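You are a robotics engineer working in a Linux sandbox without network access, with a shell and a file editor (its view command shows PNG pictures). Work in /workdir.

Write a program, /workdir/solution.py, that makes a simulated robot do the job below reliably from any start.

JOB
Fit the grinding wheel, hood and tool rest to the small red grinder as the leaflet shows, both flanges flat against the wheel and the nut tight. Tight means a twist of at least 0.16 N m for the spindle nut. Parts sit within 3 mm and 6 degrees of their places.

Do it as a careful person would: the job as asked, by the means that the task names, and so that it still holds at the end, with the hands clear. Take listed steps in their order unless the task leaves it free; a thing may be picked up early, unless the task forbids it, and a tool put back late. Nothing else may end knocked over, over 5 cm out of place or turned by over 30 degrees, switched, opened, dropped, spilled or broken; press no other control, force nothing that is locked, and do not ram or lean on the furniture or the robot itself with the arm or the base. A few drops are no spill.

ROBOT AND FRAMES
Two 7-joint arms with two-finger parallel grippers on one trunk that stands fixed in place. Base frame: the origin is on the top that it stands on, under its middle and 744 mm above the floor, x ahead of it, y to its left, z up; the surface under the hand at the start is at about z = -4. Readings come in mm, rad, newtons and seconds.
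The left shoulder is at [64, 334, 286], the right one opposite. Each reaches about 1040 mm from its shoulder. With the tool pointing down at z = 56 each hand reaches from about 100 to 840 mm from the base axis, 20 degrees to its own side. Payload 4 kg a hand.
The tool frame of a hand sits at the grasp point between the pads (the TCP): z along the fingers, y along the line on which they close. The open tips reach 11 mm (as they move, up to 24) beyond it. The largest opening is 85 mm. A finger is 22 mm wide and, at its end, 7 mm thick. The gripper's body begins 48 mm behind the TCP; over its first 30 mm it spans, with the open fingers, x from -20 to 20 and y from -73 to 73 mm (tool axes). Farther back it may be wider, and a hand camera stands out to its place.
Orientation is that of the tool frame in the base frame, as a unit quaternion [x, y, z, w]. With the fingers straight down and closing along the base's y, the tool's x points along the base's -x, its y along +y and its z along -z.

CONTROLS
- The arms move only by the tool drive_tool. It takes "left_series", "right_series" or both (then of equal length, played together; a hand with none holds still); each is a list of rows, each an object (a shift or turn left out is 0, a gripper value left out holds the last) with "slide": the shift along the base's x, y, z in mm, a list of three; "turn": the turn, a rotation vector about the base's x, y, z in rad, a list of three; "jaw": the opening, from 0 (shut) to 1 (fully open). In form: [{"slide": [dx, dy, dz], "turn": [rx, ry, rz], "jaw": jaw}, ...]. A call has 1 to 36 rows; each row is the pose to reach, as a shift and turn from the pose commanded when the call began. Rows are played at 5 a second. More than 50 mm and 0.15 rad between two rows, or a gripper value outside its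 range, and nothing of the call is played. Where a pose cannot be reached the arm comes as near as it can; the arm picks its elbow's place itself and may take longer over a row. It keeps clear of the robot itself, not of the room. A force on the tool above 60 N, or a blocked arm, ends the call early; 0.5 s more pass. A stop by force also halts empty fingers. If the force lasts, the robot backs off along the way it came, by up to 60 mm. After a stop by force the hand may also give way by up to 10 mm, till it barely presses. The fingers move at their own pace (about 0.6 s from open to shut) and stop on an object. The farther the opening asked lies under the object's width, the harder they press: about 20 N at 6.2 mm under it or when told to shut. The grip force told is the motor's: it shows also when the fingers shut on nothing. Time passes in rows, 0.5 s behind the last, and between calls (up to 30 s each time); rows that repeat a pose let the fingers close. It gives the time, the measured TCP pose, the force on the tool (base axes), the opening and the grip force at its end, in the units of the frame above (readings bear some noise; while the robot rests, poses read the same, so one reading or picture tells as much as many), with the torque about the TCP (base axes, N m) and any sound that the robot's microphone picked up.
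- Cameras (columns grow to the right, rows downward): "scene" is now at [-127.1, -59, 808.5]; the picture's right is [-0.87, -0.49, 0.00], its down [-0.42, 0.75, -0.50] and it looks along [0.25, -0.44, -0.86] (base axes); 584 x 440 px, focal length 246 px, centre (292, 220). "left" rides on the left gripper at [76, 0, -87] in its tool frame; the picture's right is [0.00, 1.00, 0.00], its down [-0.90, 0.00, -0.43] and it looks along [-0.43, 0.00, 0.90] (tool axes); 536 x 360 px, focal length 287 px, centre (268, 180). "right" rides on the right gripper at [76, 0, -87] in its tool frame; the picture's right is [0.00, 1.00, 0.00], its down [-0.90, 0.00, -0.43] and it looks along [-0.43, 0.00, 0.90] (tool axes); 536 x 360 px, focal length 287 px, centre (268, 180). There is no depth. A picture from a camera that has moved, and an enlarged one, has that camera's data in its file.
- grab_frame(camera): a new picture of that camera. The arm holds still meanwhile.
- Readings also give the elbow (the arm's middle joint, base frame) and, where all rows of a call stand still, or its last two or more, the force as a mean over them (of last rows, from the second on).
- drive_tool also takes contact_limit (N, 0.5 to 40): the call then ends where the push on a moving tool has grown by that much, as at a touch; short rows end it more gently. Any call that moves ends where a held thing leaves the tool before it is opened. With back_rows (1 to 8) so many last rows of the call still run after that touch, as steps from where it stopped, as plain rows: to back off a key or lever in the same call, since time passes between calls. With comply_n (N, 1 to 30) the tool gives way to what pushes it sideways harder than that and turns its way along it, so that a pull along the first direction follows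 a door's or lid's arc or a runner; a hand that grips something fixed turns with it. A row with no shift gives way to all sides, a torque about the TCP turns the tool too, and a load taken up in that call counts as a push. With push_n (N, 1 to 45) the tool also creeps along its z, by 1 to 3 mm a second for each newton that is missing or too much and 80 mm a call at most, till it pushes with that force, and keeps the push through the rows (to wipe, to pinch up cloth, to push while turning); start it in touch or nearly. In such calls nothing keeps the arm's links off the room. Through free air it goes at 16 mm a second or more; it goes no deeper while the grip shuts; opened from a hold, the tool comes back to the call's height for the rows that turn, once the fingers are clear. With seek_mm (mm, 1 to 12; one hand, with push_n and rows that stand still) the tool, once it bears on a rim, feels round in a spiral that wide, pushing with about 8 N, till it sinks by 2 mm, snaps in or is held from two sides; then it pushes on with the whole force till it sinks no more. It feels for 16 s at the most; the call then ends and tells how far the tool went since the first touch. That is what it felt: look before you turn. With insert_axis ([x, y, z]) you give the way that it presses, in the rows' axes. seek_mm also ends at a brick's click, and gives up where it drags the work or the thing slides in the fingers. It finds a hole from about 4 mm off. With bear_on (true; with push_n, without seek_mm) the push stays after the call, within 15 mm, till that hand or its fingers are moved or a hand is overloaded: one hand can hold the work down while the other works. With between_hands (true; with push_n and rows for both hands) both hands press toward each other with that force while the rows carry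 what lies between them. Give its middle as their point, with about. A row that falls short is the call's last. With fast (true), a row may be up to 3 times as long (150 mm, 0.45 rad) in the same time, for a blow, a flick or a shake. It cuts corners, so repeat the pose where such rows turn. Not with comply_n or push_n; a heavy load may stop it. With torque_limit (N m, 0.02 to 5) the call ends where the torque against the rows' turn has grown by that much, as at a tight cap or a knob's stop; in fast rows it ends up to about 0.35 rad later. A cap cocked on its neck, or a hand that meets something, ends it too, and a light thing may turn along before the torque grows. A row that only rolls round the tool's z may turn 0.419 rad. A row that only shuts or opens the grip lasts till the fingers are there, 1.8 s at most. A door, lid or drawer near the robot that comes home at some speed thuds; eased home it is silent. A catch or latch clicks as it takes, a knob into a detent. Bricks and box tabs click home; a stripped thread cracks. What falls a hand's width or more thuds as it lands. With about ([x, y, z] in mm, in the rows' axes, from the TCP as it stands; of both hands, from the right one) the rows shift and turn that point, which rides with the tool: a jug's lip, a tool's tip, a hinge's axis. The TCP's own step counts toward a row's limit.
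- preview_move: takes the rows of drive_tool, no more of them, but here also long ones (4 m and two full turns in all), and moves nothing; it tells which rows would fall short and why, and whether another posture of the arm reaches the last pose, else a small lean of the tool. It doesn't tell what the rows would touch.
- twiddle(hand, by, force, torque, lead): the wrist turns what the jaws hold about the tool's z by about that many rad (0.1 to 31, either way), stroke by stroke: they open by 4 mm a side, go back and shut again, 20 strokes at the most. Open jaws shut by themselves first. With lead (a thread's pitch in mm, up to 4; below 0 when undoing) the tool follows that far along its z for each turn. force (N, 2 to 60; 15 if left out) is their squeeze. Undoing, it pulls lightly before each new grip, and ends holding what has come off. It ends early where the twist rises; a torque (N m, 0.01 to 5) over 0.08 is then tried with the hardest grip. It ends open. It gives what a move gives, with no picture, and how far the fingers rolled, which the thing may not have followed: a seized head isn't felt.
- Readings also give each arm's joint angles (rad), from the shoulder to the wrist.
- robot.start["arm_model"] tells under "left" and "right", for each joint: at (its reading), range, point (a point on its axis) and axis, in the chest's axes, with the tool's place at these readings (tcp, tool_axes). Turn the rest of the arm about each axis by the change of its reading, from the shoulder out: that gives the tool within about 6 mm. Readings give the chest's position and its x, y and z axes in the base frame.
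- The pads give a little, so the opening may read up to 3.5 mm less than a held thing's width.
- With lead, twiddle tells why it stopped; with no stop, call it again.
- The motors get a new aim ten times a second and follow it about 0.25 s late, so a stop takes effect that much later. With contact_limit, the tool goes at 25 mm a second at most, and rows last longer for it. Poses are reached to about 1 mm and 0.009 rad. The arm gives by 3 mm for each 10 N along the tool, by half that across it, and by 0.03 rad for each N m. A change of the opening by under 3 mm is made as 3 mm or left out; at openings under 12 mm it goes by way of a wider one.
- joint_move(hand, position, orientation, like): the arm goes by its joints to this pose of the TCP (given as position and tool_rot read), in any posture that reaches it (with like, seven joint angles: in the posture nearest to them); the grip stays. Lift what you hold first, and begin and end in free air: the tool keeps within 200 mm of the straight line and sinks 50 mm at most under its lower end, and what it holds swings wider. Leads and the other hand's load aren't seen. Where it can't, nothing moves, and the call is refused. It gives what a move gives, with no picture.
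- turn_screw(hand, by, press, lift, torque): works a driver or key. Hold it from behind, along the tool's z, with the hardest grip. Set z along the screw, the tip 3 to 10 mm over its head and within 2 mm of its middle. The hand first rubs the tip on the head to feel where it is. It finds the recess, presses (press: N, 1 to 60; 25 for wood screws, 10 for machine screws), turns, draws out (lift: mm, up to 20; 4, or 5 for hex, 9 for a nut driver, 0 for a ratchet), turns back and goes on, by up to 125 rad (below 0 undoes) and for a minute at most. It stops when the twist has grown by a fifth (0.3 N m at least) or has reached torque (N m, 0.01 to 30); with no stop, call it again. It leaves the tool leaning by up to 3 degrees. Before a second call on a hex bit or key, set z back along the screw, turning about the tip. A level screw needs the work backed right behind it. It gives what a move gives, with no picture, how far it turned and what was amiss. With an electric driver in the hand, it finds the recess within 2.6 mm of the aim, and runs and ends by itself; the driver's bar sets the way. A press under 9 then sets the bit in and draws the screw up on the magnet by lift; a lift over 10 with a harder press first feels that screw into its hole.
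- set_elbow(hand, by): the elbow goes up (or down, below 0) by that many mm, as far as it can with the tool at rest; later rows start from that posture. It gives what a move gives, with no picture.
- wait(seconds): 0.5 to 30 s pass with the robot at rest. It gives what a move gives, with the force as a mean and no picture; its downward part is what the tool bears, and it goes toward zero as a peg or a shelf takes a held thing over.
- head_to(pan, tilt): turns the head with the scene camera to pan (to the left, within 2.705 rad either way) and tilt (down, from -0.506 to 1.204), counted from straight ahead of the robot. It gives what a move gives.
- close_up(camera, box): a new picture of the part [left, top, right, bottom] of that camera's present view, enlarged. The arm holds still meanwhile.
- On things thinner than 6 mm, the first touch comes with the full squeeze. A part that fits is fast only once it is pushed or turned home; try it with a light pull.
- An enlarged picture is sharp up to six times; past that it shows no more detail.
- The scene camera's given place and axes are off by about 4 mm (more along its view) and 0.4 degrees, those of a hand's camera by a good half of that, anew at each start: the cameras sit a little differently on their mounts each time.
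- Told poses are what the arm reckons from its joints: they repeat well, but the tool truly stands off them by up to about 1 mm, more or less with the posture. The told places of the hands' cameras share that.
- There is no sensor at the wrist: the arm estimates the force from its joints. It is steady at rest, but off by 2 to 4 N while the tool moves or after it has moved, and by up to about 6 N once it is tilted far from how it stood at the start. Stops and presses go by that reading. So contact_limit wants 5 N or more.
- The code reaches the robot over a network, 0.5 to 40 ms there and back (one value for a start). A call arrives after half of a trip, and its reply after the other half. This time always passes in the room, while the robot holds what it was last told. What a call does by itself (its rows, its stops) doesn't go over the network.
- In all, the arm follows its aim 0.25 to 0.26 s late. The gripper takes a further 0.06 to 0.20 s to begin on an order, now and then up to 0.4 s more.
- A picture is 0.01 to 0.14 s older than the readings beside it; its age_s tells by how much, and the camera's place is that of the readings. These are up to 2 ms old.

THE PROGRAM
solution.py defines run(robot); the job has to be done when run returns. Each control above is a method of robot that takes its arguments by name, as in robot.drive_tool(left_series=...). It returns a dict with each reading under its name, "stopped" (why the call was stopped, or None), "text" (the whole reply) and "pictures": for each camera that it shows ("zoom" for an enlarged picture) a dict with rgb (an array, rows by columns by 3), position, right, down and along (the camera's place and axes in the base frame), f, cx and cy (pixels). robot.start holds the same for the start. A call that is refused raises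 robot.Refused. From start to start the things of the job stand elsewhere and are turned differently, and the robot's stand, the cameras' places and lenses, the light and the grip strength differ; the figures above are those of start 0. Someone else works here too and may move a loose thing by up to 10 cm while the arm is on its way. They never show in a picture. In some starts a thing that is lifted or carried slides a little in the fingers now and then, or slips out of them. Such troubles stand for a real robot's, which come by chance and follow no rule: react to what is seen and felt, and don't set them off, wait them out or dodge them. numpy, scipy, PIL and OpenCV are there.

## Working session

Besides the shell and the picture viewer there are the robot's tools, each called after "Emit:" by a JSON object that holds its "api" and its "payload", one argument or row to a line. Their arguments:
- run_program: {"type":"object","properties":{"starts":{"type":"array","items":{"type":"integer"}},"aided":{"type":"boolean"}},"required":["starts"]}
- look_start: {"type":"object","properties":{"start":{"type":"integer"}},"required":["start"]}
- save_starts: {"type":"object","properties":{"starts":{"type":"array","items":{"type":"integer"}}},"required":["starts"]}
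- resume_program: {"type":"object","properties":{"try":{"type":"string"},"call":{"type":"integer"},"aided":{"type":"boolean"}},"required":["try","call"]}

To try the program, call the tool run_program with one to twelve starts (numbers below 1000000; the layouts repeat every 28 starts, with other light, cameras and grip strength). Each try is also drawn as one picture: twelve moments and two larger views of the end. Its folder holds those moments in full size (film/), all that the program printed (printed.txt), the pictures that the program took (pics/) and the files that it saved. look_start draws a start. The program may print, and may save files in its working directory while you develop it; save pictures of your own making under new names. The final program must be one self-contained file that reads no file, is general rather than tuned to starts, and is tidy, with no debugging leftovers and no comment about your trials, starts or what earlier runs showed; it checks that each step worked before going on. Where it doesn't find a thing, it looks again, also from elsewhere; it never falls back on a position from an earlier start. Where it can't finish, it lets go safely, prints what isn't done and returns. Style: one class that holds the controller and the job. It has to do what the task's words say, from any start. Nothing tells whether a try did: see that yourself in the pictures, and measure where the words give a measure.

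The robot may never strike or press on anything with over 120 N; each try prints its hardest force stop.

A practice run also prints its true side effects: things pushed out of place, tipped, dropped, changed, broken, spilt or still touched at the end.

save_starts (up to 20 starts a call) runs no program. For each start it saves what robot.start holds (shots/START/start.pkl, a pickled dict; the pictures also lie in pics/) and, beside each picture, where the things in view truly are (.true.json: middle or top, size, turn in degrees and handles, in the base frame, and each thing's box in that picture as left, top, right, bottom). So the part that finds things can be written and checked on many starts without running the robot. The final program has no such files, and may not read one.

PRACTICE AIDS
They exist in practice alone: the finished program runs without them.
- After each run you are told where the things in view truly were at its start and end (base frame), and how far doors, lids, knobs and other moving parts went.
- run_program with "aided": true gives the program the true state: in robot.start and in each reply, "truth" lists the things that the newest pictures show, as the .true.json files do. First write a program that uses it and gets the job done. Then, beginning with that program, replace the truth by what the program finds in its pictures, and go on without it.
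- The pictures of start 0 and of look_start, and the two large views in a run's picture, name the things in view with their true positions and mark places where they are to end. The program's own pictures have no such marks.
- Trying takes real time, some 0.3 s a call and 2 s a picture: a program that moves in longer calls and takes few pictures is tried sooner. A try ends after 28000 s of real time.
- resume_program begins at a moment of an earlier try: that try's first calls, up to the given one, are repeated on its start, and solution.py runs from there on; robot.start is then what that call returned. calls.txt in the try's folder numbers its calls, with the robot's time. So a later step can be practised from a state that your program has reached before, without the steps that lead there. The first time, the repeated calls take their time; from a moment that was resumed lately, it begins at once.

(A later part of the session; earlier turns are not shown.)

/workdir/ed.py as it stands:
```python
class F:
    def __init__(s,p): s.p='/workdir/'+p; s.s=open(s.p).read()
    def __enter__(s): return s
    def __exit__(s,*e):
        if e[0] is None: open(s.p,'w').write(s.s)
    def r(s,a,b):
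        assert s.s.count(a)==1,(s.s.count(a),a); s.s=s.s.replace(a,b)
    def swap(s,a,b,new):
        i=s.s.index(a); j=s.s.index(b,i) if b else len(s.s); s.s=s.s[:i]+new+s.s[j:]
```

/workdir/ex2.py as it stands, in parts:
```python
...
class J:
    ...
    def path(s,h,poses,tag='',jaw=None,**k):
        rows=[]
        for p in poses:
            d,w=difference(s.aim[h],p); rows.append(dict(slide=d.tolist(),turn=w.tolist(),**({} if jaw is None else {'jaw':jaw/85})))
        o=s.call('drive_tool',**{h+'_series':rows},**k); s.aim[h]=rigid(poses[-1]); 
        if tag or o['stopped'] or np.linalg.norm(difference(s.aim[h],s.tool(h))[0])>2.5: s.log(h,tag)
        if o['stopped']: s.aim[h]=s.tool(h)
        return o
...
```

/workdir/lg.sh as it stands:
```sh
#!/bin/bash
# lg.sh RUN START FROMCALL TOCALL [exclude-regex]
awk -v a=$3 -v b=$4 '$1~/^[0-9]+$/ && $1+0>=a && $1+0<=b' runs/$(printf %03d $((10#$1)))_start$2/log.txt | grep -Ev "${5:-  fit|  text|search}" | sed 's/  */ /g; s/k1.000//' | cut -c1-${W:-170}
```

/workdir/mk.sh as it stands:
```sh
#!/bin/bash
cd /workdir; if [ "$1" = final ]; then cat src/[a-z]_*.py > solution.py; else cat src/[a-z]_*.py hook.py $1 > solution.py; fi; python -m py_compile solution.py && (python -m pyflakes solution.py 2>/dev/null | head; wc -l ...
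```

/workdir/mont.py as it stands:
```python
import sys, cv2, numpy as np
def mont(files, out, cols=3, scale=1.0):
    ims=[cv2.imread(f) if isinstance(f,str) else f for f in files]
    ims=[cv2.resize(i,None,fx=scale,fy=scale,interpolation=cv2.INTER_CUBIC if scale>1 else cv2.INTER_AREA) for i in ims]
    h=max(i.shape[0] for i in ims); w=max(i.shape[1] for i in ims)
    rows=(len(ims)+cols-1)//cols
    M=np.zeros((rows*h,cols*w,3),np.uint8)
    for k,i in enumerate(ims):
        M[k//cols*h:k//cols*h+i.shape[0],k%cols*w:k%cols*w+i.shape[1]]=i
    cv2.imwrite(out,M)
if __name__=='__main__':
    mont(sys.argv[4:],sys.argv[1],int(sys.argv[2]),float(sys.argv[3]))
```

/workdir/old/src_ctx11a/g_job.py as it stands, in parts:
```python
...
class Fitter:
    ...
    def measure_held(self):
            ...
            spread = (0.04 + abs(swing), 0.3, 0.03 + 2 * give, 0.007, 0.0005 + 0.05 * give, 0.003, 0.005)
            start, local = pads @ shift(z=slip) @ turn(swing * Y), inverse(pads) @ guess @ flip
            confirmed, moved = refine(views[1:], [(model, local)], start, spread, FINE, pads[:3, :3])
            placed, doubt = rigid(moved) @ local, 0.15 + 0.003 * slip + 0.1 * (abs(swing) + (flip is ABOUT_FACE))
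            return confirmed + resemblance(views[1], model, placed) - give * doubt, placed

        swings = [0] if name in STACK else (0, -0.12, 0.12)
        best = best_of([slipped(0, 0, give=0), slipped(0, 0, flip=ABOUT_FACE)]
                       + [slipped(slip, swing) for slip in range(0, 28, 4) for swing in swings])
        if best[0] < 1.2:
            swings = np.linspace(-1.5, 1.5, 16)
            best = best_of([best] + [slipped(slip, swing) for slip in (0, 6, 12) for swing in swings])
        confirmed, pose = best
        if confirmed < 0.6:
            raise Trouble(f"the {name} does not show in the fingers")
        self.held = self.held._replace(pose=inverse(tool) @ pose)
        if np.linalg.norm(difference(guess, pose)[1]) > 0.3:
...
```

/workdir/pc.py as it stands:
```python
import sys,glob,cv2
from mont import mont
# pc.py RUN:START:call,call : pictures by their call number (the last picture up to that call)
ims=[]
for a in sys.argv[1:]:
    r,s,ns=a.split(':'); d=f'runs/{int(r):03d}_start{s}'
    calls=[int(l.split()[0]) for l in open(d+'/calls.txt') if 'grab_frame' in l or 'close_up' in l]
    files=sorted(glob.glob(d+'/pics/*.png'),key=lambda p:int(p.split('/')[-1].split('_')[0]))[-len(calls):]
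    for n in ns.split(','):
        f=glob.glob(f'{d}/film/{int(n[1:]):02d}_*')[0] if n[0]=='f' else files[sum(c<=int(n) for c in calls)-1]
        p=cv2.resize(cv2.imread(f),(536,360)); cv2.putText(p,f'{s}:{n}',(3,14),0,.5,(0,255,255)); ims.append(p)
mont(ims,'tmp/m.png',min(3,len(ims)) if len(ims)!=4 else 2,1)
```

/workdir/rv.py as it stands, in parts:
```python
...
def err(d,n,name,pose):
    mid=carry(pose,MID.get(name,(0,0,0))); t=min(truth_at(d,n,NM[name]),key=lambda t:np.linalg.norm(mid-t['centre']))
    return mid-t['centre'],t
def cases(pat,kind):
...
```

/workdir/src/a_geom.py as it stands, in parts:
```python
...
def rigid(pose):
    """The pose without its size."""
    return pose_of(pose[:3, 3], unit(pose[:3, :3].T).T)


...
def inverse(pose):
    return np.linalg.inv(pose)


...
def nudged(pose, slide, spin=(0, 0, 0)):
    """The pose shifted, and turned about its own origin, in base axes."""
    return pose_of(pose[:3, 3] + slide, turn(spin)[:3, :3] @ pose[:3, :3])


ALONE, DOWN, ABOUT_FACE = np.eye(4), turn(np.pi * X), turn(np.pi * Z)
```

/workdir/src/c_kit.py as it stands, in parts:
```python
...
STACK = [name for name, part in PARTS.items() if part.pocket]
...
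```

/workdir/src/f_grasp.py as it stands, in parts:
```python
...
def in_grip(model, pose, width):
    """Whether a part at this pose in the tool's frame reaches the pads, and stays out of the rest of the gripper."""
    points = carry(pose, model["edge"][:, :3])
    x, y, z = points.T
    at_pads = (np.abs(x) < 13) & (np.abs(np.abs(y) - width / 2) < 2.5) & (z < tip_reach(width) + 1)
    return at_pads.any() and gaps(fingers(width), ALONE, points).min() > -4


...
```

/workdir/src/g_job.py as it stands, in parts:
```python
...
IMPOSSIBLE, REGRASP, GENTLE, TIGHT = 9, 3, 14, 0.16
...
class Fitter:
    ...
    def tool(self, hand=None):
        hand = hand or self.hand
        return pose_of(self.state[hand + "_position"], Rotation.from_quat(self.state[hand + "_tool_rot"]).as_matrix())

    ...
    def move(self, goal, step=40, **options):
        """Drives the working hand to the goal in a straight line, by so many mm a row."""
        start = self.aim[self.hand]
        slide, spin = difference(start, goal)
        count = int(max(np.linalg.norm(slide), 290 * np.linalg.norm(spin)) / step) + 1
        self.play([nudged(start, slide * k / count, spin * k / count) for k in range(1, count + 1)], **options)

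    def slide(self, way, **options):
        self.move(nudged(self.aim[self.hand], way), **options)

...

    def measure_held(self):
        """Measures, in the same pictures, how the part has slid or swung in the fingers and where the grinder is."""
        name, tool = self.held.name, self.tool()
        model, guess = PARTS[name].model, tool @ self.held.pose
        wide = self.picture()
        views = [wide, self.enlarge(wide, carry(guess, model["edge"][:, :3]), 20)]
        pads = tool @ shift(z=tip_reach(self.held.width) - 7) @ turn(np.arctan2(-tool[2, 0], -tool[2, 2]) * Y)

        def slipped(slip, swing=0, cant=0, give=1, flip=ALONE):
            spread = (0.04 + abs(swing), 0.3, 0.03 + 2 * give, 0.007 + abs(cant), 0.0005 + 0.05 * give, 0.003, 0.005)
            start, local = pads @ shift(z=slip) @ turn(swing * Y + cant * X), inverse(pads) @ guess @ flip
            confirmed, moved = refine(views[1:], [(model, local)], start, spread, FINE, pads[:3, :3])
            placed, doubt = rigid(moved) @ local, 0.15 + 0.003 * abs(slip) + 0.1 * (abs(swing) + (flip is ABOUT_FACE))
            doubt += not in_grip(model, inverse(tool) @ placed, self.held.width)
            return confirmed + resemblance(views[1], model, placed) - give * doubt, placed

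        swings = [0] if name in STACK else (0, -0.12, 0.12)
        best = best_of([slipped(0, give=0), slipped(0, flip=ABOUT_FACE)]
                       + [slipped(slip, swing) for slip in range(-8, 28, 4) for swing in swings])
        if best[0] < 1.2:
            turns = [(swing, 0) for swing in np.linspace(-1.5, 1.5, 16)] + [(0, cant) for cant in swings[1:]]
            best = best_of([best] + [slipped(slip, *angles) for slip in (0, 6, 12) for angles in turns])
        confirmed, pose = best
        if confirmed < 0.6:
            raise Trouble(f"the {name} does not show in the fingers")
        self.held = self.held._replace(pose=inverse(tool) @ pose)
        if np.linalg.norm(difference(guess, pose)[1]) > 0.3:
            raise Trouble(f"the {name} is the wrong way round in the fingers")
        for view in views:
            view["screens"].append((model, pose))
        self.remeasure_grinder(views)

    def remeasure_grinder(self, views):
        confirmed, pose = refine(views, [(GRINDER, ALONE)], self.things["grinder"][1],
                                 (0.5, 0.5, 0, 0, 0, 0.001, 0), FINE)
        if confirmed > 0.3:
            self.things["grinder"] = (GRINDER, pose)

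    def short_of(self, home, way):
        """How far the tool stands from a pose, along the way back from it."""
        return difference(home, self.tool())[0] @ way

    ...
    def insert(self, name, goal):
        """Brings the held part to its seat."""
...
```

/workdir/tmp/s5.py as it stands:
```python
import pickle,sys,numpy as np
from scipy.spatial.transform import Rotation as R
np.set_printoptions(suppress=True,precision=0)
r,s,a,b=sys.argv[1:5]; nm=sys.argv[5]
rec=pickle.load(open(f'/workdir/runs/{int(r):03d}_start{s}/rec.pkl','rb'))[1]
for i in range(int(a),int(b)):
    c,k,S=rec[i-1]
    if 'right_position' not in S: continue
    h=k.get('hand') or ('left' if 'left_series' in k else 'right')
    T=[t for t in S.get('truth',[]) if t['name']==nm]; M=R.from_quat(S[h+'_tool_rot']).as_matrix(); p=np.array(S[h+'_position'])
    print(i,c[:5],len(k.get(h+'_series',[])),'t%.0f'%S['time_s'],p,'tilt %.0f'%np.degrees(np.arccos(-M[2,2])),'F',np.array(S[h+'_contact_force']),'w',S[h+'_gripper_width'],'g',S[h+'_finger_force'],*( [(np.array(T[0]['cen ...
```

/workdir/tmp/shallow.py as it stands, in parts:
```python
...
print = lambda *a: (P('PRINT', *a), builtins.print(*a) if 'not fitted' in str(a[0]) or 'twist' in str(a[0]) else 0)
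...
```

```bash
cd /workdir && for d in runs/068_*; do echo $d; awk '/PLAN nut/{p=1} /PLAN hood/{p=0} p||/PRINT/' $d/log.txt | grep -E 'PRINT|SHALLOW|thread|push|TWISTS|PLAN|DROP' | sed 's/  */ /g' | cut -c1-150; done
```

```text
runs/068_start170
 211 295 PLAN nut right final w33 c0.0 tips [ 0. 0. -8.] z [ 0. -0. -1.] x [1. 0. 0.] tilts 0 0
 223 308 DROP nut [ 406.6 -438.4 69.9]
 225 310 PRINT the nut has slipped
 242 329 PLAN nut right final w33 c1.5 tips [ 0.2 0. -7.5] z [-0.9 -0. -0.5] x [ 0.5 0. -0.9] tilts 12 61
 262 363 SHALLOW -1.2788861812566594
 265 367 thread False 0.3
 270 373 SHALLOW -0.04307495144730211
 273 376 thread False 0.4
 279 384 push True [10.8 -0.1 0.1] F [12.4 2.4 -2.1] ERR [ 1.1 -1. -0.5] true [286.0, -230.0, 96.0] yaw -135.0 tilt 90
 282 388 thread True -5.0
 285 391 PRINT staged
 313 440 SHALLOW x [69.6 0.3 2. ]
 618 852 TWISTS 0.21 0.24
 645 892 PRINT stopped in row 3 (right hand): the force on the tool passed its limit at 60 N (the readings are from after the stop); the commanded pos
runs/068_start171
 227 324 PLAN nut right final w33 c0.0 tips [ 0. 0. -8.] z [ 0. -0. -1.] x [1. 0. 0.] tilts 0 9
 241 340 DROP nut [ 130.5 -820.6 73.1]
 243 343 PRINT the nut has slipped
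 261 363 PLAN nut right final w33 c1.5 tips [-1.2 0. -7.9] z [-0.7 -0. -0.7] x [ 0.7 0. -0.7] tilts 20 48
 282 404 SHALLOW -0.5010833639191823
 285 408 thread False -0.8
 290 414 SHALLOW -1.331955716423126
 293 418 thread False -0.7
 299 425 push True [10.2 -0.1 -0.2] F [11.3 1. -3.8] ERR [-0.9 -0.4 -0.9] true [241.0, -669.0, 93.0] yaw 178.0 tilt 90
 302 430 thread True -4.9
 305 433 PRINT staged
 332 470 SHALLOW x [70.2 0.4 1.8]
 533 778 TWISTS 0.24
runs/068_start172
 221 303 PLAN nut left final w35 c0.0 tips [ 0. 0. -8.] z [ 0. -0. -1.] x [1. 0. 0.] tilts 0 9
 235 319 DROP nut [ 268.7 -127.5 81.2]
 237 321 PRINT the nut has slipped
 257 340 PLAN nut left final w35 c0.4 tips [ 0. 0. -5.6] z [ 0. -0. -1.] x [1. 0. 0.] tilts 17 9
 266 352 PRINT the fingers do not get round the nut
 286 372 PLAN nut left final w35 c0.4 tips [ 0. 0. -5.6] z [ 0. -0. -1.] x [1. 0. 0.] tilts 17 9
 306 412 SHALLOW 1.6769555614023837
 311 415 SHALLOW 1.6424635306854114
 318 423 push True [11.6 -1.3 2.6] F [ 0.6 -0.8 -0.6] ERR [-0.9 -1.4 1.9] true [289.0, 80.0, 103.0] yaw 1.0 tilt 90
 321 427 thread True -4.7
 324 431 PRINT staged
 344 457 SHALLOW x [66.4 -0.8 1. ]
 520 740 TWISTS 0.25
 559 795 PRINT the tool rest has slipped
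 618 982 PRINT the tool rest has slipped
runs/068_start173
 200 280 PRINT the outer flange has slipped
 245 335 PLAN nut right final w33 c0.0 tips [ 0. 0. -8.] z [ 0. -0. -1.] x [1. 0. 0.] tilts 0 9
 259 355 DROP nut [ 282.3 -723.1 98.8]
 261 358 PRINT the nut has slipped
 278 376 PLAN nut right final w33 c1.5 tips [ 2.5 0. -7.9] z [-0.7 -0. -0.7] x [ 0.7 0. -0.7] tilts 44 48
 298 408 SHALLOW -1.2839690689742653
 301 411 thread False -0.1
 305 416 PRINT the nut has slipped
 323 439 PLAN nut right final w33 c1.5 tips [ 4.2 0. -7.7] z [-0.5 -0. -0.9] x [ 0.9 0. -0.5] tilts 58 42
 343 469 SHALLOW -1.2836722763923891
 346 473 thread False -0.3
 352 480 push True [10.2 -0.2 0.1] F [10.6 0.7 -1.9] ERR [ 0. -1.2 0.4] true [302.0, -645.0, 93.0] yaw -175.0 tilt 90
 355 485 thread True -4.8
 358 488 PRINT staged
 378 513 SHALLOW x [66.8 -0.2 0.3]
 541 772 TWISTS 0.28
runs/068_start174
 223 305 PLAN nut right final w31 c0.0 tips [ 0. 0. -8.] z [ 0. -0. -1.] x [1. 0. 0.] tilts 0 9
 234 318 DROP nut [ 139.3 -871.2 49.8]
 236 320 PRINT the nut has slipped
 237 321 PRINT stopped in row 1 (right hand): the held thing left the tool; the commanded pose is now the measured one
 253 335 PLAN nut right final w31 c0.0 tips [ 0. 0. -8.] z [ 0. -0. -1.] x [1. 0. 0.] tilts 1 9
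 272 358 SHALLOW -0.9160773634082418
 275 362 thread False 0.3
 280 368 SHALLOW -1.1009934366392198
 283 372 thread False 0.2
 289 379 push True [ 8.3 -0.1 0.3] F [ 8.5 1.7 -1. ] ERR [-0.4 -0.5 0.3] true [284.0, -645.0, 84.0] yaw 2.0 tilt 90
 292 384 thread True -4.8
 295 387 PRINT staged
 315 406 SHALLOW x [66.1 -0.1 0.2]
 490 662 TWISTS 0.24
runs/068_start208
 222 314 PLAN nut left final w33 c0.0 tips [ 0. 0. -8.] z [ 0. -0. -1.] x [1. 0. 0.] tilts 0 0
 234 330 DROP nut [ 192. -114.5 71.2]
 236 332 PRINT the nut has slipped
 254 348 PLAN nut left final w33 c0.0 tips [ 0. 0. -8.] z [ 0. -0. -1.] x [1. 0. 0.] tilts 1 0
 274 380 SHALLOW -0.626999298062394
 277 383 thread True -4.9
 280 386 PRINT staged
 300 410 SHALLOW x [68.9 -0.5 -0.1]
 536 766 TWISTS 0.29
 574 818 PRINT the tool rest has slipped
 575 820 PRINT the tool rest has slipped
```

```bash
cd /workdir && W=230 ./lg.sh 68 170 618 700 '  fit|search'; python tmp/s5.py 68 170 628 652 'wheel hood'; python pc.py 68:170:628,637,638,f11
```

```text
 618 852 TWISTS 0.21 0.24
 620 852 sight nut [ 279.6 -223.1 95.7] y-45.3 t0.2 k0.977 ERR [ 0.6 0.9 -0.3] true [279.0, -224.0, 96.0] yaw 45.0 tilt 90
 620 852 OFF nut 0.2 0.005 [ 0.1 -0.1 0.2]
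 620 852 note nut [ 279.6 -222.9 95.5] y-45.1 t0.0 k0.977 ERR [ 0.6 1.1 -0.5] true [279.0, -224.0, 96.0] yaw 45.0 tilt 90
 620 852 PLAN hood right final w12 c0.4 tips [ 0. 86.6 -3.2] z [ 0. -0. -1.] x [0. 1. 0.] tilts 3 0
 624 864 travel right [ 49.7 177.1 212.2] tilt 0.05 [ 1.2 0.6 0.7 1.5 -0.5 1.2 1.2] plan [ 1.6 0.5 0. 1.5 -0. 1.1 0.9]
 625 864 sight hood [ -7.5 124.2 57.9] y-46.5 t3.1 k0.977 ERR [0.6 1.5 0.6] true [8.0, 138.0, 68.0] yaw -46.0 tilt 3
 627 866 sight hood [ -7.2 124.4 57.9] y-46.4 t3.4 k0.977 ERR [0.9 1.7 0.7] true [8.0, 138.0, 68.0] yaw -46.0 tilt 3
 636 884 travel right [ 323.5 -144.8 163.3] tilt 0.00 [ 0.3 0.3 0.4 2.1 -0.1 0.8 -0. ] plan [ 0.6 0.2 0. 2.1 -0. 0.8 -0.2]
 638 884 held hood [-86.1 0.2 15.4] ERR [0.4 1.1 6.2] true [278.0, -191.0, 152.0] yaw -45.0 tilt 2 G [ 238.9 -183.6 95.5] y-45.1 t0.0 k0.977
 640 888 text drive_tool ["stopped in row 4 (right hand): the force on the tool changed by as much as was asked; the commanded pose now lies on the row's line, as far along as the tool got"]
 641 889 push False [ 0.7 0.7 30.4] F [-1.4 -1. 10.9] ERR [0. 0.4 1.4] true [278.0, -190.0, 134.0] yaw -45.0 tilt 6
 644 889 held hood [-85.4 0.1 9.5] ERR [1. 1.5 4.7] true [278.0, -190.0, 134.0] yaw -45.0 tilt 6 G [ 239. -183.8 95.5] y-45.2 t0.0 k0.977
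 645 892 text drive_tool ['stops so far: 1, the hardest at 60 N', 'stopped in row 3 (right hand): the force on the tool passed its limit at 60 N (the readings are from after the stop); the commanded pose is now the measured one']
 645 892 !! insert stopped in row 3 (right hand): the force on the tool passed its limit at 60 N (the readings are from after the stop); the commanded pose is now the measured one 
 645 892 PRINT stopped in row 3 (right hand): the force on the tool passed its limit at 60 N (the readings are from after the stop); the commanded pose is now the measured one
 646 894 text drive_tool ['stops so far: 1, the hardest at 60 N']
 648 902 text drive_tool ['stops so far: 1, the hardest at 60 N']
 649 905 text drive_tool ['stops so far: 1, the hardest at 60 N']
 649 905 travel right [250.2 150.5 86.9] tilt 0.85 [ 1.6 0.9 0. 1.7 -1.1 1. 2.5] plan [ 1.7 0.9 0. 1.7 -1.1 1. 2.5]
 650 909 text drive_tool ['stops so far: 1, the hardest at 60 N', "stopped in row 17 (right hand): the force on the tool changed by as much as was asked; the commanded pose now lies on the row's line, as far along as the tool got"
 651 909 text drive_tool ['stops so far: 1, the hardest at 60 N']
 652 910 text drive_tool ['stops so far: 1, the hardest at 60 N']
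 653 912 text drive_tool ['stops so far: 1, the hardest at 60 N']
 654 913 text drive_tool ['stops so far: 1, the hardest at 60 N']
 656 917 text drive_tool ['stops so far: 1, the hardest at 60 N']
 657 918 text drive_tool ['stops so far: 1, the hardest at 60 N']
 657 918 travel right [169.7 151.3 358.6] tilt 0.37 [ 1.4 0.4 0.3 1.2 -0.5 1.5 1.7] plan [ 1.6 0.4 0. 1.2 -0.4 1.5 1.6]
 661 933 text drive_tool ['stops so far: 1, the hardest at 60 N']
 663 936 text drive_tool ['stops so far: 1, the hardest at 60 N']
 664 936 text drive_tool ['stops so far: 1, the hardest at 60 N']
 664 936 travel right [255.7 87.7 215.3] tilt 0.33 [0.7 0.3 0.3 1.9 0.2 0.7 1.2] plan [1. 0.3 0. 1.9 0.3 0.8 1.1]
 666 936 note hood [196.9 153.4 -11. ] y-90.9 t39.7 k0.977 ERR [-0.6 2. -0.2] true [209.0, 151.0, 11.0] yaw -91.0 tilt 40
 666 936 PLAN hood right final w12 c0.4 tips [ 0. 86.6 -3.2] z [ 0. -0. -1.] x [0. 1. 0.] tilts 40 0
 667 942 text drive_tool ['stops so far: 1, the hardest at 60 N']
 669 946 text drive_tool ['stops so far: 1, the hardest at 60 N']
 670 947 text drive_tool ['stops so far: 1, the hardest at 60 N']
 670 947 travel right [167.2 152.4 160.4] tilt 0.69 [ 1.8 0.7 -0. 1.7 -0.8 1.1 2.2] plan [ 1.8 0.7 -0. 1.7 -0.8 1.1 2.2]
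 671 947 sight hood [197.5 152.2 -10.5] y-90.9 t40.0 k0.977 ERR [-0.1 1. 0.4] true [209.0, 151.0, 11.0] yaw -91.0 tilt 40
 672 949 text drive_tool ['stops so far: 1, the hardest at 60 N']
 673 949 sight hood [197.4 152.3 -10.3] y-90.9 t39.9 k0.977 ERR [-0.2 1.1 0.6] true [209.0, 151.0, 11.0] yaw -91.0 tilt 40
 674 950 text drive_tool ['stops so far: 1, the hardest at 60 N']
 675 952 text drive_tool ['stops so far: 1, the hardest at 60 N']
 676 953 text drive_tool ['stops so far: 1, the hardest at 60 N']
 677 955 text drive_tool ['stops so far: 1, the hardest at 60 N']
 678 956 text drive_tool ['stops so far: 1, the hardest at 60 N']
 680 964 text drive_tool ['stops so far: 1, the hardest at 60 N']
 681 966 text drive_tool ['stops so far: 1, the hardest at 60 N']
 682 967 text drive_tool ['stops so far: 1, the hardest at 60 N']
 682 967 travel right [ 322.3 -145. 163.5] tilt 0.00 [ 0.5 0.2 0.2 2.1 -0.1 0.8 -0.1] plan [ 0.6 0.2 0. 2.1 0. 0.8 -0.2]
 684 967 held hood [-86.5 -1. 20.3] ERR [-0.3 1.7 0.1] true [277.0, -191.0, 152.0] yaw -45.0 tilt 1 G [ 239. -183.5 95.5] y-45.1 t0.0 k0.977
 685 970 text drive_tool ['stops so far: 1, the hardest at 60 N']
 686 973 text drive_tool ['stops so far: 1, the hardest at 60 N']
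 687 974 text drive_tool ['stops so far: 1, the hardest at 60 N']
 687 974 push True [ 0.3 0.5 -0.4] F [-1.8 -2.5 12.5] ERR [-0.6 1.8 0.7] true [278.0, -191.0, 104.0] yaw -45.0 tilt 0
 688 975 text drive_tool ['stops so far: 1, the hardest at 60 N']
 689 976 text drive_tool ['stops so far: 1, the hardest at 60 N']
 690 977 text drive_tool ['stops so far: 1, the hardest at 60 N']
 691 978 text drive_tool ['stops so far: 1, the hardest at 60 N']
 692 978 sight hood [ 260.7 -206.3 94.2] y-45.2 t2.0 k0.977 ERR [0.6 1.5 2.5] true [276.0, -192.0, 102.0] yaw -45.0 tilt 2
 692 978 OFF hood 1.1 0.036 [ 0.1 -0.7 -1.3]
 692 978 note hood [ 261.1 -205.7 95.5] y-45.1 t0.0 k0.977 ERR [1.2 2.3 3. ] true [276.0, -192.0, 102.0] yaw -45.0 tilt 2
 692 978 PLAN tool rest left final w47 c0.2 tips [ 0. 0. -14.9] z [ 0. -0. -1.] x [0. 1. 0.] tilts 0 0
 693 980 text drive_tool ['stops so far: 1, the hardest at 60 N']
 695 984 text drive_tool ['stops so far: 1, the hardest at 60 N']
 696 985 text drive_tool ['stops so far: 1, the hardest at 60 N']
 696 985 travel right [ 407.4 -425.5 406. ] tilt 0.00 [-0. 0.1 -0.3 1.4 0. 1.6 -0. ] plan [-0.3 0.1 -0. 1.4 -0. 1.6 0. ]
 697 989 text joint_move ['stops so far: 1, the hardest at 60 N']
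 697 989 jm right fold [ 407.5 -425.5 850.8] [-0.3 0. 0. 0.3 0. 1.8 0. ] [-0. -0. -0.2 0.3 -0. 1.8 -0. ]
 698 992 text joint_move ['stops so far: 1, the hardest at 60 N']
 698 992 jm left fold [317. 77.6 406. ] [-0.8 0.1 0. 1.4 -0. 1.6 -0. ] [-0.7 0.1 -0. 1.4 0. 1.6 0. ]
 699 993 text drive_tool ['stops so far: 1, the hardest at 60 N']
628 drive 1 t866 [ 53. 181. 128.] tilt 3 F [-1. -2.  2.] w 22.4 g 0.1 [-66.   1.  57.] 3
629 drive 2 t869 [ 55. 182.  84.] tilt 3 F [ 1. -1. -1.] w 22.4 g 0.0 [-65.   0.  12.] 3
630 drive 1 t870 [ 55. 182.  83.] tilt 3 F [ 0. -1. -1.] w 11.7 g 32.8 [-64.   0.  12.] 2
631 drive 4 t871 [ 54. 181. 116.] tilt 4 F [-1. -1. -0.] w 11.7 g 33.0 [-65.  -0.  11.] 2
632 drive 5 t873 [ 54. 181. 177.] tilt 4 F [-1. -0.  0.] w 11.7 g 32.4 [-64.  -1.  11.] 2
633 set_e 0 t874 [ 54. 181. 176.] tilt 4 F [-1. -0. -0.] w 11.7 g 33.3 [-64.  -1.  10.] 2
634 drive 36 t882 [ 322. -126.  177.] tilt 0 F [ 1. -1. -1.] w 11.7 g 32.4 [-64.   0.  11.] 2
635 drive 2 t883 [ 323. -146.  176.] tilt 0 F [ 0. -2. -0.] w 11.7 g 32.5 [-65.  -0.  12.] 2
636 drive 1 t884 [ 324. -145.  164.] tilt 0 F [-1.  0. -1.] w 11.7 g 32.8 [-64.  -0.  12.] 2
639 drive 2 t886 [ 323. -145.  140.] tilt 1 F [-1. -2. 10.] w 11.7 g 33.1 [-65.  -0.  10.] 3
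640 drive 16 t888 [ 324. -144.  139.] tilt 1 F [-0.  1. -1.] w 11.7 g 32.1 [-64.  -0.   8.] 6
641 drive 3 t889 [ 323. -145.  139.] tilt 1 F [-2.  0. 11.] w 11.7 g 32.8 [-64.   1.   7.] 6
642 drive 1 t889 [ 323. -145.  139.] tilt 1 F [-2.  1.  6.] w 11.7 g 32.1 [-64.   0.   7.] 6
645 drive 3 t892 [ 324. -145.  139.] tilt 3 F [-1. -1. -1.] w 11.7 g 32.5 [-65.   0.   6.] 2
646 drive 5 t894 [ 324. -146.  209.] tilt 3 F [-1. -1. -1.] w 11.7 g 33.2 [-65.   0.   5.] 2
647 set_e 0 t895 [ 324. -145.  208.] tilt 3 F [-1. -1. -1.] w 11.7 g 32.3 [-65.   0.   5.] 2
648 drive 36 t902 [250. 151. 208.] tilt 49 F [ 2.  1. -2.] w 11.7 g 32.3 [-65.  -0.   5.] 45
649 drive 9 t905 [250. 151.  86.] tilt 49 F [ 3. -1. -1.] w 11.7 g 32.8 [-65.  -0.   5.] 45
650 drive 18 t909 [250. 151.  59.] tilt 48 F [ 0. -0. -0.] w 11.7 g 32.9 [-64.  -1.   1.] 40
651 drive 1 t909 [250. 151.  59.] tilt 48 F [-0.  0.  0.] w 11.7 g 32.7 [-64.  -1.   1.] 40
```

View /workdir/tmp/m.png

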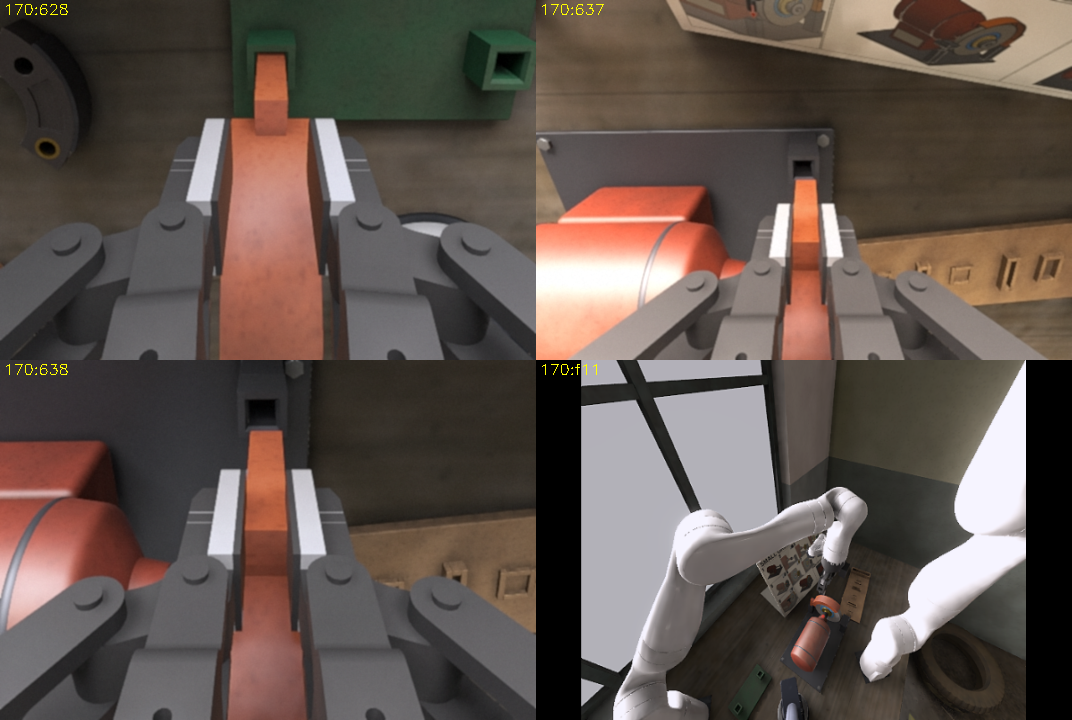

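```bash
cd /workdir && for n in hood 'tool rest'; do echo $n; grep -H "held $n" runs/06[0-8]_*/log.txt | sed -E 's/runs\/([0-9]+)_start([0-9]+)\/log.txt: *([0-9]+).*ERR (\[[^]]*\]).*tilt ([0-9]+).*/\1:\2:\3 \4 t\5;/; s/  */ /g' | tr '\n' ' '; echo; done; sed -n 12,60p rv.py | cut -c1-260; grep -n 'PEG_DEPTH' src/c_kit.py
```

```text
hood
060:137:642 [0.5 1.6 2. ] t1; 060:138:592 [-0.1 -0.8 -0.5] t0; 060:139:712 [0.7 0.6 1.8] t5; 060:140:657 [ 1. -0.6 2.2] t1; 060:141:664 [0.7 0.3 2.8] t1; 060:142:646 [ 0.2 -0.1 -0.7] t2; 060:143:633 [ 0.4 1.5 -0.1] t0; 060:144:671 [-0.2 -0.5 1.1] t0; 060:145:836 [-1.2 0.9 0.4] t1; 060:146:557 [1. 0.3 1.9] t4; 061:136:686 [ 1.7 0.6 -21. ] t1; 061:74:797 [-1.5 0.3 0.1] t1; 062:136:496 [2. 1.3 4.8] t1; 062:136:502 [1.8 0.9 4.9] t3; 062:136:508 [3.5 1.2 4.7] t8; 062:136:514 [2.4 1. 4.4] t1; 062:136:520 [2.9 0.5 6.8] t7; 062:136:526 [3.1 1.3 4.8] t7; 062:147:474 [ 1.7 -0.1 1.2] t1; 062:148:467 [-0.5 -0.4 1.3] t1; 062:149:628 [-0.8 0.9 -1.1] t1; 062:150:502 [ 2.1 0.5 -0.8] t0; 062:151:473 [-2.2 0.8 0.2] t1; 062:152:521 [ 0.9 -0.5 1.5] t0; 062:153:570 [1. 0.1 0.7] t1; 062:154:725 [ 1. -0.4 0.6] t0; 062:155:453 [0.7 0.2 2.8] t0; 062:156:477 [-0.6 0.3 2.8] t0; 062:157:520 [-0.4 -0.3 1. ] t1; 063:154:676 [-0.4 -0.6 -0.4] t1; 063:158:623 [ 0.8 0.1 -0.1] t1; 063:159:603 [1.1 0.1 3. ] t1; 063:160:543 [0. 0.6 0.7] t1; 063:161:653 [-0.7 -0.1 0.5] t0; 063:163:603 [-0.5 -1.3 0.5] t0; 063:164:967 [-0.1 -0.7 -0.4] t0; 063:165:607 [-0.2 -0. 2.9] t1; 063:166:497 [-0. -0.1 2.7] t1; 063:167:618 [-0. -2.8 -1.5] t1; 063:168:536 [ 1.9 -0.4 3.6] t1; 068:170:638 [0.4 1.1 6.2] t2; 068:170:644 [1. 1.5 4.7] t6; 068:170:684 [-0.3 1.7 0.1] t1; 068:171:553 [ 0.9 -0.5 0.4] t0; 068:172:539 [-0.2 0.1 1.2] t0; 068:173:560 [ 0.3 -0.3 -2. ] t0; 068:174:510 [-0.3 0.8 0.5] t1;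 068:208:555 [ 0.5 -0.3 0.9] t0; 
tool rest
060:137:667 [-1.8 1.1 -0.6] t1; 060:138:1104 [-0.5 -0.9 -0.7] t2; 060:139:738 [-0.2 -0.4 -1.5] t1; 060:140:830 [-3.1 0.4 -0.8] t6; 060:140:836 [-2.1 1.5 0. ] t2; 060:141:781 [-0.2 -1.3 -0.7] t15; 060:142:677 [-1. -0.9 -1.3] t1; 060:143:755 [-1.1 -0.8 0.4] t1; 060:144:696 [-0.9 0.2 0.6] t1; 060:145:866 [-0.1 0.1 -1. ] t1; 060:146:584 [-0. -0.2 0.4] t2; 061:74:825 [ 0.1 -0. -2.1] t3; 062:136:610 [ 0.5 0.1 -0.2] t1; 062:147:506 [-1.8 0.3 2.2] t2; 062:148:499 [-1.7 0.6 1.3] t0; 062:149:655 [-0.3 0.2 -2. ] t3; 062:150:549 [-0.4 -0.1 -0.4] t1; 062:151:498 [-0.1 0.7 -1.1] t2; 062:152:549 [ 0.1 0.5 -1.2] t1; 062:153:599 [-0.6 -0.6 -0.1] t1; 062:154:757 [-0.1 -0.1 -0.2] t1; 062:155:481 [ 0.3 0. -1. ] t1; 062:156:504 [-1.9 0.8 0.5] t2; 062:157:709 [-0.1 0.3 -0.4] t1; 063:154:860 [-0.6 -0.7 -0.3] t1; 063:158:711 [ 0.8 -0.3 -1.4] t0; 063:159:723 [ 0.6 0.2 -0.8] t1; 063:160:669 [0.7 0.2 1.2] t0; 063:161:678 [0.8 0.3 1. ] t1; 063:163:697 [-1. 2.1 -1.3] t1; 063:164:1072 [-0.4 0.3 -0.2] t3; 063:165:632 [-1.4 0.7 0. ] t0; 063:166:650 [-1.1 0.1 0.5] t1; 063:167:646 [-0.1 -0.7 -0.6] t2; 063:168:644 [-0. -0.6 0.1] t1; 068:170:716 [-1. -0.4 0.3] t2; 068:171:580 [-0.4 0.3 -1.3] t1; 068:172:657 [-0.1 1.1 -1.5] t1; 068:173:588 [ 0.4 0.2 -0.7] t1; 068:174:537 [ 0.1 -0.2 -0.2] t1; 068:208:639 [-0.7 0.7 -0.6] t1; 
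def view_at(d,n):
    rec,files,S=load(d); c,k,R=rec[n-1]; p=dict(list(R['pictures'].values())[0]); p['rgb']=cv2.imread(files[n])[:,:,::-1]; cam=k['camera']
    st=next(r[2] for r in rec[n-1::-1] if 'right_position' in r[2])
    scr=[t for nm,t in S['things'].items() if nm!='bench' and nm not in PARTS]
    if cam in HANDS: scr.append((fingers(st[cam+'_gripper_width']),pose_of(st[cam+'_position'],Rotation.from_quat(st[cam+'_tool_rot']).as_matrix())))
    return dict(view_of(p,S['mount'][cam],scr),source=cam)
def truth_at(d,n,name):
    rec=load(d)[0]
    for r in rec[n-1::-1]:
        T=[t for t in r[2].get('truth',[]) if t['name']==name]
        if T: return T
def fits(d,tag):
    for l in open(d+'/log.txt'):
        m=re.match(r'\s*(\d+)\s+\d+\s+fit (\d+) %s_(.*?) share (\S+) \d+ \[(.*?)\] y(\S+) t(\S+) .*?(?:ERR \[(.*?)\].*)?$'%tag,l)
        if m: yield int(m[1]),int(m[2]),m[3],float(m[4]),np.array(m[5].split(),float),float(m[6]),float(m[7]),np.array(m[8].split(),float) if m[8] else None
def overlay(view, items,k=1):
    im = np.ascontiguousarray((255 * (view['rgb'][:, :, ::-1] / 255.) ** .8).astype(np.uint8)); im=cv2.resize(im,None,fx=k,fy=k,interpolation=cv2.INTER_CUBIC)
    for model, pose in items:
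        f = probe(view, model, pose, .5)
        if not f: continue
        ok = (f['weights'] * (np.abs(f['offsets']) < max(1, .25 * f['zoom']))).max(1)
        for p, o in zip(f['pixels']*k, ok): cv2.circle(im, tuple(((p - .5) * 16).astype(int).tolist()), 14, (0, 255, 0) if o > .4 else (255, 0, 255), -1, cv2.LINE_AA, 4)
    return im
def fitter(d):
    f=Fitter.__new__(Fitter); vars(f).update(load(d)[2]); return f
def redo_close(d,n,name,pos):
    f=fitter(d); z=view_at(d,n); f.enlarge=lambda *a: z; m=PARTS[name].model
    mid=on_level(z,np.array(z['rgb'].shape[1::-1])/2,max(pos[2]-(20 if name=='tool rest' else 0),f.bench+12) if name!='hood' else f.bench+55)
    return f.close_look(name,z,[shift(*mid)@sized(f.size)@shift(*-m['middle'])])
NM={'collar': 'spacer collar', 'inner flange': 'wheel flange', 'outer flange': 'wheel flange', 'bush': 'reducing bush', 'wheel': 'grinding wheel', 'nut': 'spindle nut', 'hood': 'wheel hood', 'tool rest': 'tool rest'}
MID = {'inner flange': (-2.5, 0, 0), 'outer flange': (2.5, 0, 0), 'hood': (0, 23.3, 9.7), 'tool rest': (0, 0, -24.1)}
def err(d,n,name,pose):
    mid=carry(pose,MID.get(name,(0,0,0))); t=min(truth_at(d,n,NM[name]),key=lambda t:np.linalg.norm(mid-t['centre']))
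    return mid-t['centre'],t
def cases(pat,kind):
    for d in sorted(glob.glob(pat)):
        if not (os.path.exists(d+'/cases.pkl') and os.path.exists(d+'/state_collar.pkl')): continue
        u=pickle.Unpickler(open(d+'/cases.pkl','rb')); u.persistent_load=_MODELS.get; rec,files,_=load(d)
        st=pickle.load(open(d+'/rec.pkl','rb'))[0]
        for c,p in st['pictures'].items(): p['rgb']=np.zeros((360,536,3),np.uint8)
        for k,n,S,a in u.load():
            if k!=kind: continue
            def make(n=n,S=S,rec=rec,files=files,st=st):
                f=Fitter.__new__(Fitter); vars(f).update({k:(dict(v) if isinstance(v,dict) else v) for k,v in S.items()}); f.held=f.held and Held(*f.held[:2],float(f.held[2])); f.n=n
                f.robot=type('R',(),{'start':st}); f.bare=load(d)[2]['bare']
                def call(control,**k):
                    f.n+=1; return {'pictures':{a:dict(p,rgb=cv2.imread(files[f.n])[:,:,::-1]) for a,p in rec[f.n-1][2]['pictures'].items()}}
                f.call=call; return f
            yield d,n,make,a
6:SOCKET_X, SOCKET_Y, SOCKET_TOP, PEG_DEPTH, PLATE_TOP, BOARD = 32.0, 82.5, -31.5, 23.0, -93.0, 9.0
```

```bash
cd /workdir && cat > tmp/mh.py <<'E'
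import sys,textwrap,inspect,multiprocessing as mp
sys.path.insert(0,'/workdir')
from rv import *
import dev
src=open('src/g_job.py').read(); s=textwrap.dedent(src[src.index('    def measure_held'):src.index('    def remeasure_grinder')]).replace('self.remeasure_grinder(views)','return confirmed')
V={'now':s,'none':s.replace('range(-8, 28, 4)','range(0, 28, 4)'),'d.02':s.replace('0.003 * abs(slip)','max(0.003*slip,-0.02*slip)'),'d.04':s.replace('0.003 * abs(slip)','max(0.003*slip,-0.04*slip)')}
Fs={}
for k,v in V.items():
    g=dict(vars(dev)); exec(v,g); Fs[k]=g['measure_held']
C=[c for c in cases('runs/06[0-8]_*','measure_held') if c[2]().held.name in ('hood','tool rest','wheel')]
def job(i):
    d,n,make,a=C[i]; f=make(); nm=f.held.name; out=[err(d,n+2,nm,f.tool()@f.held.pose)[0][2]]
    sc=[]
    for k,F in Fs.items():
        f=make()
        try: sc.append(F(f))
        except Trouble: sc.append(0)
        out.append(err(d,n+2,nm,f.tool()@f.held.pose)[0][2])
    return d[5:],n,nm,np.array(out),np.array(sc)
with mp.Pool(os.cpu_count()) as p:
    for r in p.imap(job,range(len(C))):
        if np.ptp(r[3][1:])>0.8 or np.abs(r[3][1:]).max()>3: print(*r,flush=True)
print(len(C))
E
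nproc; OMP_NUM_THREADS=1 OPENBLAS_NUM_THREADS=1 timeout 570 python tmp/mh.py
```

```text
2
060_start136 626 hood [10.41  6.11  6.11  6.11  6.11] [1.06 1.06 1.06 1.06]
060_start138 857 tool rest [ 0.42 -0.71  2.71 -0.71  2.71] [1.41 0.   1.27 0.  ]
060_start142 644 hood [-2.16  3.31 -0.68 -0.68 -0.68] [1.34 1.32 1.32 1.32]
060_start146 210 wheel [-0.28 -4.6  -4.6  -4.6  -4.6 ] [1.6 1.6 1.6 1.6]
061_start136 684 hood [2.05 4.47 4.47 4.47 4.47] [1.29 1.29 1.29 1.29]
061_start136 691 hood [-25.44 -25.46 -25.46 -25.46 -25.46] [0.98 0.98 0.98 0.98]
062_start136 494 hood [2.05 4.79 3.27 3.27 3.27] [1.29 1.24 1.24 1.24]
062_start136 500 hood [3.01 4.9  4.9  4.9  4.9 ] [1.26 1.26 1.26 1.26]
062_start136 506 hood [-1.97  4.72  4.72  4.72  4.72] [1.26 1.26 1.26 1.26]
062_start136 512 hood [3.25 4.41 4.41 4.41 4.41] [1.42 1.42 1.42 1.42]
062_start136 518 hood [8.33 6.8  3.38 6.8  3.38] [1.44 1.36 1.3  1.36]
062_start136 524 hood [14.02  4.83  4.83  4.83  4.83] [1.35 1.35 1.35 1.35]
062_start156 475 hood [0.6  2.83 1.32 1.32 1.32] [1.41 1.4  1.4  1.4 ]
063_start168 534 hood [1.06 3.56 3.64 3.64 3.64] [1.33 1.33 1.33 1.33]
068_start170 636 hood [0.64 6.2  0.64 0.64 0.64] [1.3  1.27 1.27 1.27]
068_start170 642 hood [1.23 4.71 4.71 4.71 4.71] [1.28 1.28 1.28 1.28]
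137
```

```bash
cd /workdir && python - <<'E'
from ed import F
with F('src/g_job.py') as f:
    f.r("""            placed, doubt = rigid(moved) @ local, 0.15 + 0.003 * abs(slip) + 0.1 * (abs(swing) + (flip is ABOUT_FACE))
            doubt += not in_grip(model, inverse(tool) @ placed, self.held.width)
""","""            placed = rigid(moved) @ local
            doubt = (0.15 + max(0.003 * slip, -0.02 * slip) + 0.1 * (abs(swing) + (flip is ABOUT_FACE))
                     + (not in_grip(model, inverse(tool) @ placed, self.held.width)))
""")
    f.r("""            self.move(nudged(home, (gate + 4) * way), GENTLE)
""","""            clear = gate + (4 if name in STACK else 11)
            self.move(nudged(home, clear * way), GENTLE)
""")
    f.r("self.slide((gate + 10 - self.short_of(home, way)) * way, step=4)","self.slide((clear + 6 - self.short_of(home, way)) * way, step=4)")
E
sed -i "s/^V=.*/V={'now':s,'old':s.replace('-0.02 * slip','-0.003 * slip')}/; s/ if c\[2\]().held.name in ('hood','tool rest','wheel')/ if c[2]().held.name not in ('hood','tool rest','wheel') and abs(c[2]().held.pose[2,0])>0.3/" tmp/mh.py; sed -i 's/err(d,n+2,nm,f.tool()@f.held.pose)\[0\]\[2\]/np.linalg.norm(err(d,n+2,nm,f.tool()@f.held.pose)[0])/g' tmp/mh.py;  OMP_NUM_THREADS=1 OPENBLAS_NUM_THREADS=1 timeout 570 python tmp/mh.py
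```

```text
19
```

```bash
cd /workdir && awk 'length>120' src/*.py; ./mk.sh final; cp solution.py old/solution_069.py; cp -r src old/src_ctx12b; tail -5 solution.py
```

```text
1811 solution.py
            self.free_hand()


def run(robot):
    Fitter(robot).work()
```

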